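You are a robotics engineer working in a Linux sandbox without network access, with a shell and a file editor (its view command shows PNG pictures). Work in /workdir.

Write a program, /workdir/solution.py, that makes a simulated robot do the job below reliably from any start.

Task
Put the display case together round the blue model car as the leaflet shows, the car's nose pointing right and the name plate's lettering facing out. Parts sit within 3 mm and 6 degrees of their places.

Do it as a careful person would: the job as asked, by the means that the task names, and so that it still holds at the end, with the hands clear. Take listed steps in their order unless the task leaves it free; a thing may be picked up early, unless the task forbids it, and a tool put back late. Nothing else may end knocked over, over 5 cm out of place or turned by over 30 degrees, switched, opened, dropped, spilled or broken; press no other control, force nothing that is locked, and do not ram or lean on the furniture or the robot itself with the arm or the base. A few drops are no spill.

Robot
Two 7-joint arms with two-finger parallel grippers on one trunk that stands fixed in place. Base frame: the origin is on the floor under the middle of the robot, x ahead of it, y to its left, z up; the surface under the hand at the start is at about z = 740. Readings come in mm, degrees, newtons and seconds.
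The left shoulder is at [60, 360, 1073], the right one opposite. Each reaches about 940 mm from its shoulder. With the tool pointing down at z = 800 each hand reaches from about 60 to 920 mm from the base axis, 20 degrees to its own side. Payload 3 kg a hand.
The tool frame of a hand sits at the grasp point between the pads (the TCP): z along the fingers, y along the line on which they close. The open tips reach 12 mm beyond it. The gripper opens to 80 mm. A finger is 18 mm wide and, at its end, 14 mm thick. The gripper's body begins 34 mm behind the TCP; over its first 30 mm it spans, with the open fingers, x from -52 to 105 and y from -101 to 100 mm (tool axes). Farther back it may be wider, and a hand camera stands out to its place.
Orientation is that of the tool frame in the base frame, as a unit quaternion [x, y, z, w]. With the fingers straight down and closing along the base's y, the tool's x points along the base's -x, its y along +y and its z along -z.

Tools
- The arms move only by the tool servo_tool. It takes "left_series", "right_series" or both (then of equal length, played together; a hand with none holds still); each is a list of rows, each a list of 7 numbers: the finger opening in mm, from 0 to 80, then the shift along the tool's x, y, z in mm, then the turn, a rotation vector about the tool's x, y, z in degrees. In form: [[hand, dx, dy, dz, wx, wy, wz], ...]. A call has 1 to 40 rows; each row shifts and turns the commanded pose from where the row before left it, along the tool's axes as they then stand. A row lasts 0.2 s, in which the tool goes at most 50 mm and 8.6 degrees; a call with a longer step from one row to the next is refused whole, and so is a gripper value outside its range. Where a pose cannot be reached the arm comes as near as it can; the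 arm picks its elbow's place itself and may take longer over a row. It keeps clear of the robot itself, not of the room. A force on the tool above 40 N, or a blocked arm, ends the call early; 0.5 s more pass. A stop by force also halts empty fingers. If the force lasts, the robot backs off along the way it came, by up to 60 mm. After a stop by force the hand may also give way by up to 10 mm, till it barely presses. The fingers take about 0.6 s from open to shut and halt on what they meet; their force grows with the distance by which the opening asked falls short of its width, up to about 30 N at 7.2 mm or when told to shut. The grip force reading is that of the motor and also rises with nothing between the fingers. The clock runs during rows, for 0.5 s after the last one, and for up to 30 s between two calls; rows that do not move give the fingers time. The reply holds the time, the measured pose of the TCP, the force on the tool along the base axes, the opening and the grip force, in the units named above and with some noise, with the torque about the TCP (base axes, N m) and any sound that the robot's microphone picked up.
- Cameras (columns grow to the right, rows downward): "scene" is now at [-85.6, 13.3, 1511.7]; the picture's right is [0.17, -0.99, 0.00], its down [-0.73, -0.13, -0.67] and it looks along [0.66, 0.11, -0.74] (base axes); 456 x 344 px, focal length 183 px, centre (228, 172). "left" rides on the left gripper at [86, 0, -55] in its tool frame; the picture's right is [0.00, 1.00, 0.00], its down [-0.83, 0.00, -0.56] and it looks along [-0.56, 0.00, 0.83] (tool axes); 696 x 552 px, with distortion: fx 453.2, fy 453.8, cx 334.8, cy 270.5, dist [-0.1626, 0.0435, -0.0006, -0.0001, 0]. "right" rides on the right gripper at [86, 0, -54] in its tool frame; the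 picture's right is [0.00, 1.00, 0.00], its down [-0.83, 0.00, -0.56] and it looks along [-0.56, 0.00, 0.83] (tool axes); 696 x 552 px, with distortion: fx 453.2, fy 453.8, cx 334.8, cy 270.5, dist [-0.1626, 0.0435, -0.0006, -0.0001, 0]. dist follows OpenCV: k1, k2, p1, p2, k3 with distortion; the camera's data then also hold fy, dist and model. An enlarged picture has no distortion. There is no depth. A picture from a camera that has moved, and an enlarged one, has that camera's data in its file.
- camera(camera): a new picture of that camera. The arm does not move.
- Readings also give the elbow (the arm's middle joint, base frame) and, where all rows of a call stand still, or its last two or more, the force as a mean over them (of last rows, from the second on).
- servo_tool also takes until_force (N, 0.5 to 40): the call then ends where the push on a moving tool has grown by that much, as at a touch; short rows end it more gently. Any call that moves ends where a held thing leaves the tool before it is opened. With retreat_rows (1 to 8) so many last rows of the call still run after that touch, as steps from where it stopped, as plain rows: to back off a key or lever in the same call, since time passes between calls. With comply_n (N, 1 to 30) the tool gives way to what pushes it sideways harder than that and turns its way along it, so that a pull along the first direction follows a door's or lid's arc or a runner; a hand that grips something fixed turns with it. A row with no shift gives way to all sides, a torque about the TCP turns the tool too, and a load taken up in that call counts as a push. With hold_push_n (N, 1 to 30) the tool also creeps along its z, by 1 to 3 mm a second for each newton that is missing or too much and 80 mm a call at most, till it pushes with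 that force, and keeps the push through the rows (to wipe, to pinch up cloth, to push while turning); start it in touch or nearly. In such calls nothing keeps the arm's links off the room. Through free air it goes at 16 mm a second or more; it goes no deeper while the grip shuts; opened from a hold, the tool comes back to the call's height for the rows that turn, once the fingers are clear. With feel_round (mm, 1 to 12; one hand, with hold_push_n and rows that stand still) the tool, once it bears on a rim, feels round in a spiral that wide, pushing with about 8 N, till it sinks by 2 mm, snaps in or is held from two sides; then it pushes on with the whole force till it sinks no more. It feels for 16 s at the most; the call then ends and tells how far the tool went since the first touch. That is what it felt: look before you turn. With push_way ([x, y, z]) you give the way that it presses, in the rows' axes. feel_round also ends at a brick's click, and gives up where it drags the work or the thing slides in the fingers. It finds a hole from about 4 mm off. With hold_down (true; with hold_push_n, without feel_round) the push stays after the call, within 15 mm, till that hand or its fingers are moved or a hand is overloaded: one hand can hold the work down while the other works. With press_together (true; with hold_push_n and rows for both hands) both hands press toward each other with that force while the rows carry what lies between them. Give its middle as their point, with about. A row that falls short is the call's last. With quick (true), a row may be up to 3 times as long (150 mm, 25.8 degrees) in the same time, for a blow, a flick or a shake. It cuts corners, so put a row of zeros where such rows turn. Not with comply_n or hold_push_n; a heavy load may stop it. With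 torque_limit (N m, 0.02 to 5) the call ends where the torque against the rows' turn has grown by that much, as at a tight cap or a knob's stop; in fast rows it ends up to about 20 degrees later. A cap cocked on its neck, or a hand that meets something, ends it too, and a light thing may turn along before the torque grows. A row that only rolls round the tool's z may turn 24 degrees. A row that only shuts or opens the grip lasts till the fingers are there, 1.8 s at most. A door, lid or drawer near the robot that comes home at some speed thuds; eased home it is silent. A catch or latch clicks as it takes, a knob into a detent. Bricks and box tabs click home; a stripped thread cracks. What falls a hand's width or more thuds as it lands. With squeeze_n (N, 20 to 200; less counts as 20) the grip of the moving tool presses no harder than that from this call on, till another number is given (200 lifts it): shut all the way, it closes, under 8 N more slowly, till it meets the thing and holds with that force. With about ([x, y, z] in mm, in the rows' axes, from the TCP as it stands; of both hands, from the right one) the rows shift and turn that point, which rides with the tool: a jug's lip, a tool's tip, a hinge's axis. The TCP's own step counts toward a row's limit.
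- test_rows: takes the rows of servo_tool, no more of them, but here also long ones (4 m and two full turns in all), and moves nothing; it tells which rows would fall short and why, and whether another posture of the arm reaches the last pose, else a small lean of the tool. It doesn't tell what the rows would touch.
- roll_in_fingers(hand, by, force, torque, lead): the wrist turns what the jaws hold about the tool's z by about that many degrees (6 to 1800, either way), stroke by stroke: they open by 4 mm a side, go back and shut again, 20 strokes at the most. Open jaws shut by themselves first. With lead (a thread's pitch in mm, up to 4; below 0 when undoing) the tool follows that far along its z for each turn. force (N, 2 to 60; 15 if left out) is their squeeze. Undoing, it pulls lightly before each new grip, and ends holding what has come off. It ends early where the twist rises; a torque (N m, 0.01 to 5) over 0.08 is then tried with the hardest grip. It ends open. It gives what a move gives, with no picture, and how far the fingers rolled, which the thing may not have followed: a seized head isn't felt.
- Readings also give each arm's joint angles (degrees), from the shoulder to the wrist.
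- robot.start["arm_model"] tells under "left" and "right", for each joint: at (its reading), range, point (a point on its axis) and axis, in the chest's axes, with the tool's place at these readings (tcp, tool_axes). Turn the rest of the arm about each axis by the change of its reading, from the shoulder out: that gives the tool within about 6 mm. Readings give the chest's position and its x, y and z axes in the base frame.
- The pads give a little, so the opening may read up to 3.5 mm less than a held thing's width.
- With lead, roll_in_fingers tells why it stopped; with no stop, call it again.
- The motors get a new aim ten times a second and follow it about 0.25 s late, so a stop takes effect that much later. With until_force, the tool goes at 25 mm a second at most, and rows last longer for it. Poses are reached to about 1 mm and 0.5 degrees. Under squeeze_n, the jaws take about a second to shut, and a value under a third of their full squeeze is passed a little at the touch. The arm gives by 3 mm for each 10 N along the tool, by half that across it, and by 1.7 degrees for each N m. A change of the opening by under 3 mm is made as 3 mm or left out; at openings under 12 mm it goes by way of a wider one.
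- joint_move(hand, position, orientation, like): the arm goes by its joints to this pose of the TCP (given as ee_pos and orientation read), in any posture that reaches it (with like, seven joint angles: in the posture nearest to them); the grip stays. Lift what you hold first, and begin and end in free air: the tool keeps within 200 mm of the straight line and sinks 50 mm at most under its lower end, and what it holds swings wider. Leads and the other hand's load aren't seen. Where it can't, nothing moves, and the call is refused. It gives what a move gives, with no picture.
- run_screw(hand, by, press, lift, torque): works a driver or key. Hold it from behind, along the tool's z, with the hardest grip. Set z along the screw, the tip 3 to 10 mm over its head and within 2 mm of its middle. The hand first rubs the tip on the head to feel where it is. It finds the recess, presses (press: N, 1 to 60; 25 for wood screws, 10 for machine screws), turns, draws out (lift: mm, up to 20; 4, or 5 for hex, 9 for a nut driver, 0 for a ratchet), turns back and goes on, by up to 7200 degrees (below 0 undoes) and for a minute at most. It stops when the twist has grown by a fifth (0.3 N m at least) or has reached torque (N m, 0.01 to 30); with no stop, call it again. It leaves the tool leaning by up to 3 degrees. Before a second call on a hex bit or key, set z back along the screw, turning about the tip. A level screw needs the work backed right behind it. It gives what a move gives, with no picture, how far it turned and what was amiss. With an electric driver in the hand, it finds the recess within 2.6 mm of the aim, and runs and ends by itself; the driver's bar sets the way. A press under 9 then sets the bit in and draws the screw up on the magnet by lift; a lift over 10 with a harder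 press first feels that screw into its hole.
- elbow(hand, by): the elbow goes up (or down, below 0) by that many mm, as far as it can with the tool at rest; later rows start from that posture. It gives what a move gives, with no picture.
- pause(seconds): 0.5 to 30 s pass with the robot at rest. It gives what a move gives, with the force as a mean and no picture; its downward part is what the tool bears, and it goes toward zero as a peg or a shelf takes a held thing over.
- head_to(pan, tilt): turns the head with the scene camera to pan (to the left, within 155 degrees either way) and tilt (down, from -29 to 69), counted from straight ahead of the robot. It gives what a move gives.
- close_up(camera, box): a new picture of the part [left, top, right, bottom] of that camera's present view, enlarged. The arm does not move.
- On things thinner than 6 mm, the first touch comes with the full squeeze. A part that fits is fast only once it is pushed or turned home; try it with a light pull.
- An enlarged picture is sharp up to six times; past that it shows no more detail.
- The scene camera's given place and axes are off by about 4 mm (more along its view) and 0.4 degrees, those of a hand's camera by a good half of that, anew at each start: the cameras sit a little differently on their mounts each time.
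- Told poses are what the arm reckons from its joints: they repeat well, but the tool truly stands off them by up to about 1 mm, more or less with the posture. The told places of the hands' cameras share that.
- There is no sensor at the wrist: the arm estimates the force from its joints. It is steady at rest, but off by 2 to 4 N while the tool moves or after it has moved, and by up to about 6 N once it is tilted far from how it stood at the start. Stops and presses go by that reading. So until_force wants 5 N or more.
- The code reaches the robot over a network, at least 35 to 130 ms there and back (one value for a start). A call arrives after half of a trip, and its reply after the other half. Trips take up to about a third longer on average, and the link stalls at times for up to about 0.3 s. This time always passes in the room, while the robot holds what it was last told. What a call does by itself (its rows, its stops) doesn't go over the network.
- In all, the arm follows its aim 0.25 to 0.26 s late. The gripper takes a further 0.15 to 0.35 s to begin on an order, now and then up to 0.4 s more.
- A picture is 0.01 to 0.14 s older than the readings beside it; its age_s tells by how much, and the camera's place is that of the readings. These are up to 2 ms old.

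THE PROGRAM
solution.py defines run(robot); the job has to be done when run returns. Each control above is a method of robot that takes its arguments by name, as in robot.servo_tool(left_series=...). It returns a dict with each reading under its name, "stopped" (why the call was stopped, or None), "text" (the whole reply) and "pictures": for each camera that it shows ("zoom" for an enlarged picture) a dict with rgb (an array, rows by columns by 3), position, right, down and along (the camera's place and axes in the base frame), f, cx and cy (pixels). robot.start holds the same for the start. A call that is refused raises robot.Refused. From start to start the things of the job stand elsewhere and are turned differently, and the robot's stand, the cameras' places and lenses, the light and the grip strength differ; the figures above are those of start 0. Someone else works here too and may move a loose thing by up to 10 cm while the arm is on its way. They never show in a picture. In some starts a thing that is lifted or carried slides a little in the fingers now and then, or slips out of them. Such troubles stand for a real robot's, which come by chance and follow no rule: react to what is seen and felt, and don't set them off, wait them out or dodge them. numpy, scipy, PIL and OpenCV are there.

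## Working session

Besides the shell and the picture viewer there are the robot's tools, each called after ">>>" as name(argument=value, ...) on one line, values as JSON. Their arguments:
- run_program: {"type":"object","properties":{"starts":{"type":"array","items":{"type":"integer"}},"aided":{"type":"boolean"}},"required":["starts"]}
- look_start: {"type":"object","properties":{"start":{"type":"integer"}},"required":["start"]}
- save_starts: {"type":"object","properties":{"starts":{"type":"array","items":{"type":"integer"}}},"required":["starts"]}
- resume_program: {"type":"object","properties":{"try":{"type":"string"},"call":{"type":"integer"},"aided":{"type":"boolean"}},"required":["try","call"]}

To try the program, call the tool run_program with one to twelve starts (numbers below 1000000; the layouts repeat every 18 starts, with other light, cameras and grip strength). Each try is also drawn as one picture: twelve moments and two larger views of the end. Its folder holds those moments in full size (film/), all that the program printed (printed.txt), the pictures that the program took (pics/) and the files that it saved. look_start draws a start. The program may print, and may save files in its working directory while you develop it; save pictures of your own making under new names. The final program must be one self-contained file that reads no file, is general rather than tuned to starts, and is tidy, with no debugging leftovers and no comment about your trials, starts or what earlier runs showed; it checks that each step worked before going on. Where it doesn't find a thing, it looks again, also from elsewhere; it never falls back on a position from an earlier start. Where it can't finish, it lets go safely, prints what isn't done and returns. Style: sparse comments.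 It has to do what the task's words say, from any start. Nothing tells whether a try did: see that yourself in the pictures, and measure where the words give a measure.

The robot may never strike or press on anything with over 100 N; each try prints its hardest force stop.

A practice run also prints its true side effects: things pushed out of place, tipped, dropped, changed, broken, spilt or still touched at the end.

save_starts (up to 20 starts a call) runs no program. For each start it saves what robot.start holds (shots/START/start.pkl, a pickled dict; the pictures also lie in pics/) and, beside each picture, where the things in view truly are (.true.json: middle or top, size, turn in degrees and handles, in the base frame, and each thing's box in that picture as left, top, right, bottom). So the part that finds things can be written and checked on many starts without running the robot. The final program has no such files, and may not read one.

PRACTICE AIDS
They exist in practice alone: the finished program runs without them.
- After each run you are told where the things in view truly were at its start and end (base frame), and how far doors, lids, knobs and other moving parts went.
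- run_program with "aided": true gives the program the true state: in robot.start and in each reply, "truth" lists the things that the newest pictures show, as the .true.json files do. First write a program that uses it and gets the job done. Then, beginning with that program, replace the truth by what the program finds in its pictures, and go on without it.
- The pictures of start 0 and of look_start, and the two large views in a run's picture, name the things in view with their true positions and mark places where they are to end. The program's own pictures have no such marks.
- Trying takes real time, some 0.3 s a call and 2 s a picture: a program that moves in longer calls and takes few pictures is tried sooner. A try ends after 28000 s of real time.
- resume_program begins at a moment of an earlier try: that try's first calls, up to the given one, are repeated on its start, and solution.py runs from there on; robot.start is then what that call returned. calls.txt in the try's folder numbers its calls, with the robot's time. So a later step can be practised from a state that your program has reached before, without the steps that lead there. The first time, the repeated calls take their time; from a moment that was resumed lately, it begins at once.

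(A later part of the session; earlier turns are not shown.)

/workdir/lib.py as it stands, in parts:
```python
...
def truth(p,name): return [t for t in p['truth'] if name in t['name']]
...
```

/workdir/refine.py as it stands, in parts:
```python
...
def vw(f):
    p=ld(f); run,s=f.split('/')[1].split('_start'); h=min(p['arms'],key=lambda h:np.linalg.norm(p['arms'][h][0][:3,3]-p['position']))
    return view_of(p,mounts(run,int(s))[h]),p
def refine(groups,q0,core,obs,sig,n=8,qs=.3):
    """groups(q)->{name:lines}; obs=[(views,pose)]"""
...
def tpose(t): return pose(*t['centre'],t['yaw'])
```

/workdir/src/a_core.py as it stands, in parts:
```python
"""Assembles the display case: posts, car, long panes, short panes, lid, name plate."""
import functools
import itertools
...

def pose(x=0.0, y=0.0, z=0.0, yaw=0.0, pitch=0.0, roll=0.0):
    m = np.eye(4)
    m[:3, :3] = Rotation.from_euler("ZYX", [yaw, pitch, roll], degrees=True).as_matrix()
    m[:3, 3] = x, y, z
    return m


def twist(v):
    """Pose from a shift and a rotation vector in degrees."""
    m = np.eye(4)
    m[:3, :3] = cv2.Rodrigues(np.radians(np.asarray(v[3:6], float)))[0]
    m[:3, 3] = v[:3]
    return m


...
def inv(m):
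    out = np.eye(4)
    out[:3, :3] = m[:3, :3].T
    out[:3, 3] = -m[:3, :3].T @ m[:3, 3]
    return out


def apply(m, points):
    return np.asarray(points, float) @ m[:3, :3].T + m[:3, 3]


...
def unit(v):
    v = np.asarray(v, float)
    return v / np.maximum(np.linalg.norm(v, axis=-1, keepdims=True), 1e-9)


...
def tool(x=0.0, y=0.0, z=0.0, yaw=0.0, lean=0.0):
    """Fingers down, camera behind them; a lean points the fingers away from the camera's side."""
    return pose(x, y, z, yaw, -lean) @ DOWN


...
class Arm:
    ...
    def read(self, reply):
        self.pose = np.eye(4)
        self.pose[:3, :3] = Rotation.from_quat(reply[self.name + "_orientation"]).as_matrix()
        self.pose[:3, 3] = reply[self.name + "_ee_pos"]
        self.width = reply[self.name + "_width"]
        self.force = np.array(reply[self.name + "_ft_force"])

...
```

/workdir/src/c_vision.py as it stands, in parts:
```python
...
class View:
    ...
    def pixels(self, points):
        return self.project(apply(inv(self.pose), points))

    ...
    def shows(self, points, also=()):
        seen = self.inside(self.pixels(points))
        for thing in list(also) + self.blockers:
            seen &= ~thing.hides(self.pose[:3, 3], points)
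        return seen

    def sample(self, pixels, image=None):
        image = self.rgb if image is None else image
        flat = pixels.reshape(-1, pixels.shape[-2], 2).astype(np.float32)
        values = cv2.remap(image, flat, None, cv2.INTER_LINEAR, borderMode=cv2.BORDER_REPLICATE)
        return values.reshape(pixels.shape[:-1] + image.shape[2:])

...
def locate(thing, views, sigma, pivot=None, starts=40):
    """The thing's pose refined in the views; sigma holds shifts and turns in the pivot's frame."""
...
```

View /workdir/tmp/m.png

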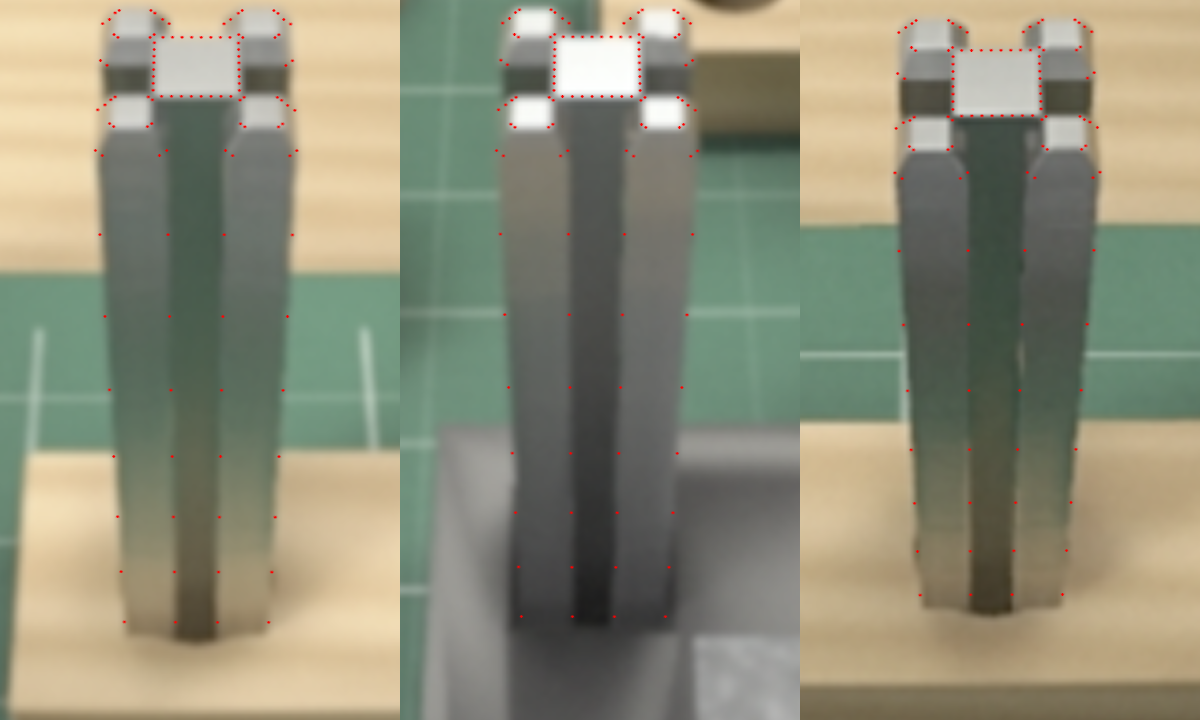

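```bash
cd /workdir
python3 - <<'EOF'
s=open('src/a_core.py').read()
old=s[s.index('def pose('):s.index('def twist(')]
new='''def pose(x=0.0, y=0.0, z=0.0, yaw=0.0, pitch=0.0, roll=0.0):
    a = np.radians([yaw, pitch, roll])
    (cy, cp, cr), (sy, sp, sr) = np.cos(a), np.sin(a)
    return np.array([[cy * cp, cy * sp * sr - sy * cr, cy * sp * cr + sy * sr, x],
                     [sy * cp, sy * sp * sr + cy * cr, sy * sp * cr - cy * sr, y],
                     [-sp, cp * sr, cp * cr, z], [0, 0, 0, 1]])


'''
s=s.replace(old,new)
open('src/a_core.py','w').write(s)
EOF
cat > src/b_shapes.py <<'EOF'


# ---------------------------------------------------------------- shapes

SIGNS = list(itertools.product((-1, 1), repeat=2))
CORNERS = np.array(list(itertools.product((-1, 1), repeat=3)))


def box(x, y, z):
    """Middle and half sizes of a box; each side is a range or a half size about zero."""
    ends = np.array([(-v, v) if np.isscalar(v) else sorted(v) for v in (x, y, z)], float)
    return np.r_[ends.mean(1), (ends[:, 1] - ends[:, 0]) / 2]


def outline(b, inset=0.0):
    """The edges of a box or a flat rectangle, left short of the corners."""
    lines = set()
    for axis, signs in itertools.product(range(3), SIGNS):
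        if b[3 + axis] > inset:
            start = np.insert(np.delete(b[3:], axis) * signs, axis, 0) + b[:3]
            run = np.eye(3)[axis] * (b[3 + axis] - inset)
            lines.add((tuple(start - run), tuple(start + run)))
    return sorted(lines)


def chain(points):
    return list(zip(points[:-1], points[1:]))


def mirrored(points):
    return chain(np.array(points)) + chain(np.array(points) * (1, -1, 1))


def arc(radius, place, span=180):
    a = np.radians(np.linspace(-span, span, 21))
    return chain(apply(place, radius * np.c_[np.cos(a), np.sin(a), 0 * a]))


def dots(lines, step):
    """Points on the lines, each with its line's direction."""
    out = []
    for a, b in np.array(lines, float):
        n = max(1, round(np.linalg.norm(b - a) / step))
        out += [np.r_[a + (b - a) * (i + 0.5) / n, unit(b - a)] for i in range(n)]
    return np.array(out)


def grid(x, y, z):
    return np.array(list(itertools.product(x, y, z)), float)


class Shape:
    """boxes bound the shape, core blocks the view, edges show in pictures, paint tells colours."""

    def __init__(self, boxes, edges=(), core=None, paint=None, rests=(), turns=(np.eye(4),), grips=()):
        self.boxes = np.array(boxes)
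        self.core = self.boxes if core is None else np.array(core).reshape(-1, 6)
        self.edges = np.vstack(edges) if len(edges) else None
        self.paint, self.rests, self.turns, self.grips = paint, rests, turns, grips
        self.corners = (self.boxes[:, None, :3] + self.boxes[:, None, 3:] * CORNERS).reshape(-1, 3)
        self.radius = np.linalg.norm(self.corners, axis=1).max()


class Thing:
    def __init__(self, shape, place):
        self.shape, self.pose = shape, place

    def at(self, place):
        return Thing(self.shape, place)

    def heights(self):
        z = apply(self.pose, self.shape.corners)[:, 2]
        return z.min(), z.max()

    def gap(self, other):
        """Clearance between two things, negative where they overlap."""
        m = inv(other.pose) @ self.pose
        far = np.linalg.norm(m[:3, 3]) - self.shape.radius - other.shape.radius
        if far > 30:
            return far
        turned = m[:3, :3].T
        axes = np.vstack([np.eye(3), turned, (turned @ SKEW).reshape(9, 3)])
        axes = unit(axes[np.linalg.norm(axes, axis=1) > 1e-3]).T
        a, b = self.shape.boxes, other.shape.boxes
        between = (apply(m, a[:, :3]) @ axes)[:, None] - b[:, :3] @ axes
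        return (abs(between) - (a[:, 3:] @ abs(turned @ axes))[:, None] - b[:, 3:] @ abs(axes)).max(2).min()

    def pierced(self, starts, rays, boxes):
        """Where along each ray it first meets one of the boxes."""
        m = inv(self.pose)
        rays = (rays @ m[:3, :3].T)[..., None, :] + 1e-9
        middle = (boxes[:, :3] - apply(m, starts)[..., None, :]) / rays
        half = np.maximum(boxes[:, 3:] - 0.25, 0.01) / abs(rays)
        enter, leave = (middle - half).max(-1), (middle + half).min(-1)
        return np.where((enter < leave) & (enter > 0), enter, np.inf).min(-1, initial=np.inf)


SKEW = np.cross(np.eye(3)[:, None], np.eye(3))
Grip = collections.namedtuple("Grip", "pose width opening cost")


@functools.lru_cache(None)
def hand_shape(width):
    w = width / 2
    boxes = [box(20, 101, (-110, -34)), box((-52, -20), 16, (-84, -44)), box((75, 110), 14, (-81, -46)),
             box((20, 80), 14, (-98, -62)), box(46, 46, (-270, -110))]
    for s in (-1, 1):
        boxes += [box(9, (s * w, s * (w + 14)), (-5, 12)), box(10, (s * (w + 2), s * (w + 20)), (-14, -5)),
                  box(11, (s * (w + 4), s * (w + 27)), (-34, -14))]
    return Shape(boxes)


def post_shape():
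    long_edges = [((i * x, j * y, -41), (i * x, j * y, 41)) for i, j in SIGNS for x, y in ((7, 7), (7, 2), (2, 7))]
    ends = [line for z in (-43.3, 43.3) for line in outline(box(3, 3, (z, z)), 0.6)]
    tips = [line for z in (-43.3, 43.3) for i, j in SIGNS
            for line in outline(box((3.2 * i, 5.9 * i), (3.2 * j, 5.9 * j), (z, z)), 0.6)]
    grips = [Grip(tool(-back * np.sign(lean), 0, 30.5, 0, lean), 14, 28, abs(lean) / 30 + back / 10)
             for lean in (0, 8, -8, 15, -15, 22, -22, 30, -30, 45, -45, 60, -60, 75, -75, 90, -90)
             for back in ((0,) if abs(lean) < 40 else (0, 6.5, 9.5))]
    return Shape([box(7, 7, 43.5)], [dots(long_edges, 6), dots(ends, 1.2), dots(tips, 0.8)],
                 [box((2 * i, 7 * i), (2 * j, 7 * j), 41.5) for i, j in SIGNS] + [box(3, 3, 43.3)],
                 {"grey": grid((-4, 4), (-4, 4), (-36, -18, 0, 18, 36))}, [pose(pitch=90), pose()],
                 [pose(yaw=yaw, roll=roll) for roll in (0, 180) for yaw in (0, 90, 180, 270)], grips)


def pane_shape(half):
    strips = [box(half - 1.8, 1.7, (z, z)) for z in (-33.6, 33.8)]
    long_edges = [((-b[3], y, b[2]), (b[3], y, b[2])) for b in strips for y in (-1.7, 1.7)]
    tips = [((i * b[3], -0.9, b[2]), (i * b[3], 0.9, b[2])) for b in strips for i in (-1, 1)]
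    ends = [((i * half, j * 1.5, -29), (i * half, j * 1.5, 29)) for i, j in SIGNS]
    places = (0, -24, 24) if half < 60 else (0, -30, 30, -65, 65)
    grips = [Grip(tool(x, 0, 26, 0, lean), 3, 18, abs(lean) / 30 + abs(x) / 25)
             for x in places for lean in (0, 8, -8, 15, -15, 22, -22, 35, -35)]
    grips += [Grip(pose(pitch=90) @ tool(0, 0, half - 8, 0, lean), 3, 18, 4) for lean in (0, 30, -30)]
    grips += [Grip(pose(roll=90) @ tool(x, 0, 11.5), 68, 80, 4 + abs(x) / 25) for x in (0, -32, 32)]
    return Shape([box(half, 1.5, 34)], [dots(long_edges, half / 14), dots(tips, 0.4), dots(ends, 7)], (),
                 {"cyan": grid(np.linspace(6 - half, half - 6, 10), (0,), (-33.7, 33.7))}, [pose(roll=90), pose()],
                 [pose(), pose(yaw=180), pose(roll=180), pose(pitch=180)], grips)


def car_shape():
    lines = (mirrored([(13.5, 0, 22.8), (13.4, 23, 21.8), (33.3, 28.1, 10.9), (33.3, 0, 11.7)])
             + mirrored([(-21, 0, 24), (-21, 22.6, 23), (-34.8, 23.1, 19.2), (-34.7, 0, 20.3)])
             + mirrored([(13.1, 35.1, 9), (-20.6, 36.6, 11.8), (-20.8, 26.5, 22.5), (13.1, 25.8, 21.8)])
             + mirrored([(93.8, 0, -5.5), (93.6, 22.1, -6.7), (81.5, 32.2, 0.5), (54, 36.1, 9.1), (33.6, 36.2, 9.2)])
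             + mirrored([(-94.1, 0, 11.6), (-94.1, 32.3, 9.4), (-80.7, 37.4, 12.5), (-35.6, 38.5, 13.5)]))
    grips = [Grip(tool(2, 0, 12, yaw, lean), 77, 80, abs(lean) / 15 + (yaw == 0))
             for yaw in (180, 0) for lean in (0, 8, -8, 15, -15)]
    grips += [Grip(pose(-4, 0, 2, roll=roll) @ tool(0, 0, 14, yaw), 44, 70, 5) for roll in (90, -90) for yaw in (0, 180)]
    return Shape([box(94, 41, (-24, 12)), box((-75, 33), 36, (12, 24))],
                 [dots(lines, 3.5), dots(arc(11, pose(49.2, 0, 9, pitch=9), 140), 2)],
                 [box((-85, 30), 32, (-18, 7)), box((30, 80), 28, (-18, -2)), box((-20, 12), 22, (7, 20))],
                 {"blue": np.vstack([grid((-85, -60, 60, 75), (-24, 24), (3,)), grid((-10, 5), (-14, 14), (23,))])},
                 [pose(), pose(roll=90), pose(roll=-90)], grips=grips)


def lid_shape():
    rim = [box(121.3, (61.5 * s, 65.3 * s), (-16.5, -5.5)) for s in (-1, 1)]
    rim += [box((117.5 * s, 121.3 * s), 65.3, (-16.5, -5.5)) for s in (-1, 1)]
    lines = [line for a, b, z in ((121.3, 65.3, -5.5), (117.5, 61.5, -5.5), (121.3, 65.3, -16.5), (117.5, 61.5, -14))
             for line in outline(box(a, b, (z, z)), 3)]
    grips = [Grip(tool(0, 0, 9.5, yaw, lean), 23.5, 46, abs(lean) / 15 + abs(yaw - 90) / 60)
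             for yaw in range(0, 180, 30) for lean in (0, 8, -8, 15, -15)]
    return Shape([box(121.5, 65.5, (-16.5, -5.5)), box(12, 12, (-5.5, 16.5))],
                 [dots(lines, 9), dots(arc(10, pose(z=16.5)) + arc(12, pose(z=14.4)), 3)], rim + [box(8, 8, (2, 14))],
                 {"gold": grid((-6, 6), (-6, 6), (12,)), "grey": dots(outline(box(119.4, 63.4, (-7, -7))), 40)[:, :3]},
                 [pose()], [pose(), pose(yaw=180)], grips)


def plate_shape():
    grips = [Grip(pose(roll=roll) @ tool(x, 0, back, yaw), 18 if roll % 180 else 12, 32, 1 + abs(x) / 20)
             for roll, back in ((0, 5), (180, 5), (90, 7.5), (-90, 7.5)) for x in (0, -22, 22) for yaw in (0, 180)]
    grips += [Grip(pose(roll=roll) @ tool(0, 0, back, yaw), 76, 80, 1.5 + back / 5)
              for roll in np.arange(0, 360, 7.5) for back in (5, 8, 10.5) for yaw in (90, -90)]
    return Shape([box(38, 6, 9)], [dots(outline(box(37.9, 6, 9), 1.2), 2.5)],
                 paint={"gold": grid((-32, -16, 0, 16, 32), (-3, 3), (-5, 5))},
                 rests=[pose(roll=roll) for roll in (0, 90, 180, 270)], grips=grips)


POST, CAR, LID, PLATE = post_shape(), car_shape(), lid_shape(), plate_shape()
LONG_PANE, SHORT_PANE = pane_shape(106.6), pane_shape(50.6)
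PLINTH = Shape([box(80, 126, (-22, 0))], [dots(outline(box(80, 126, 0), 3) + outline(box((-35, 55), 100, 0), 3), 4)])
PADS = Shape([box(54, 54, 10)], [dots([line for points in (
    [(9.3, 48.9, -3.6), (9.3, 48.9, 8.3)], [(9.3, 41.5, 9.3), (9.3, 52, 9.3)], [(8, 49, -4.6), (-9, 48.9, -4.6)],
    [(-10, 41.5, -4.6), (-10, 48, -4.6)], [(9.3, 53.75, -3.6), (9.3, 53.75, 7.8)], [(-10, 40.4, -4), (-10, 40.4, 0.4)])
    for line in mirrored(points)], 0.7)], ())
EOF
sed -i 's/^import functools/import collections\nimport functools/' src/a_core.py
python3 - <<'EOF'
s=open('/workdir/src/c_vision.py').read()
s=s.replace("""            seen &= ~thing.hides(self.pose[:3, 3], points)""","""            seen &= thing.pierced(self.pose[:3, 3], points - self.pose[:3, 3], thing.shape.core) > 1""")
open('/workdir/src/c_vision.py','w').write(s)
EOF
cat > t12.py <<'EOF'
from refine import *
# colour statistics after white balance on the felt
for run,s in [('011',s) for s in (1,5,7,12,16)]+[('010',s) for s in (2,4,9,15)]:
    f=glob.glob(f'runs/{run}_start{s}/*_high l.pkl'.replace(' ','')) or glob.glob(f'runs/{run}_start{s}/*_call.pkl')
    v,p=vw(f[0]); K=locate(Thing(PLINTH,pose(*truth(p,'plinth')[0]['centre'][:2],772)),[v],[2,2,2,.2,.2,.2]).pose
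    def col(v,P): return np.median(v.sample(v.pixels(P)[None])[0],0)
    felt=col(v,apply(K,grid(range(-10,30,5),range(-40,40,5),(0,)))); g=felt.mean()/felt
    def n(c): c=c*g; return '%3d %.2f %.2f'%(c[1],c[0]/c[1],c[2]/c[1])
    o,po=vw(glob.glob(f'runs/{run}_start{s}/*_overL.pkl')[0])
    pl=truth(po,'plate'); ld_=truth(po,'lid')[0]
    print(s,felt.round(),'board',n(col(v,apply(K,grid(range(95,130,5),range(-100,100,9),(-22,))))),'| wood',n(col(o,apply(K,grid(range(240,300,5),range(330,400,9),(-32,))))),
      '| strip',n(col(v,apply(K,grid(range(105,150,3),(145,),(46,))))),'| plate',n(col(o,apply(tpose(pl[0]),grid(range(-25,25,3),(0,),(7,))))) if pl else '','| knob',n(col(o,apply(tpose(ld_),grid((-3,0,3),(-3,0,3),(16,))))),
      '| post',n(col(v,apply(K,grid((151,),(36,44,-6,-14),range(10,55,4))))))
EOF
python3 t12.py
```

```text
1 [153. 152. 146.] board 130 0.70 0.81 | wood 216 1.14 0.75 | strip 249 0.87 1.00 | plate 251 0.99 0.95 | knob 119 1.34 0.29 | post  93 0.91 0.88
5 [185. 178. 172.] board 156 0.71 0.82 | wood 224 1.09 0.77 | strip 255 0.95 1.00 | plate 243 1.01 0.57 | knob 136 1.31 0.31 | post 121 0.89 0.87
7 [160. 158. 156.] board 138 0.70 0.81 | wood 205 1.13 0.76 | strip 246 0.91 0.98 | plate 227 1.03 0.54 | knob 112 1.35 0.29 | post  99 0.95 0.87
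12 [146. 144. 143.] board 124 0.70 0.82 | wood 193 1.16 0.75 | strip 225 0.89 0.97 | plate 135 1.29 0.32 | knob 105 1.33 0.30 | post  87 0.95 0.87
16 [164. 161. 155.] board 139 0.70 0.82 | wood 192 1.13 0.76 | strip 247 0.91 1.00 | plate  99 1.22 0.63 | knob 145 1.30 0.32 | post  97 0.95 0.87
2 [119. 126. 126.] board 104 0.70 0.82 | wood 177 1.18 0.75 | strip 212 0.84 1.00 | plate 129 1.30 0.31 | knob 130 1.30 0.31 | post  76 0.93 0.89
4 [138. 139. 137.] board 118 0.71 0.82 | wood 194 1.17 0.75 | strip 226 0.84 1.00 | plate 124 1.31 0.31 | knob 171 1.28 0.34 | post  87 0.91 0.88
9 [126. 126. 124.] board 110 0.70 0.82 | wood 123 1.17 0.72 | strip 225 0.83 1.00 | plate  82 1.33 0.28 | knob  91 1.34 0.30 | post  79 0.91 0.89
15 [110. 110. 104.] board  89 0.70 0.81 | wood 132 1.18 0.73 | strip 187 0.83 1.01 | plate  79 1.34 0.28 | knob 105 1.32 0.29 | post  64 0.93 0.89
```

```bash
cd /workdir; ls; ls src runs | head -100
```

```text
aid.py
dev.py
e.py
geo.py
lib.py
mont.py
pics
refine.py
runs
shots
solution.py
src
start0
t1.py
t10.py
t11.py
t12.py
t2.py
t3.py
t4.py
t5.py
t6.py
t7.py
t8.py
t9.py
tab.py
tmp
v.py
runs:
002_start1
003_start0
004_start0
005_start0
006_start0
007_start0
008_start0
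009_start0
010_start15
010_start2
010_start4
010_start9
011_start1
011_start12
011_start16
011_start5
011_start7
012_start1
013_start1
014_start1
015_start0

src:
a_core.py
b_shapes.py
c_vision.py
```

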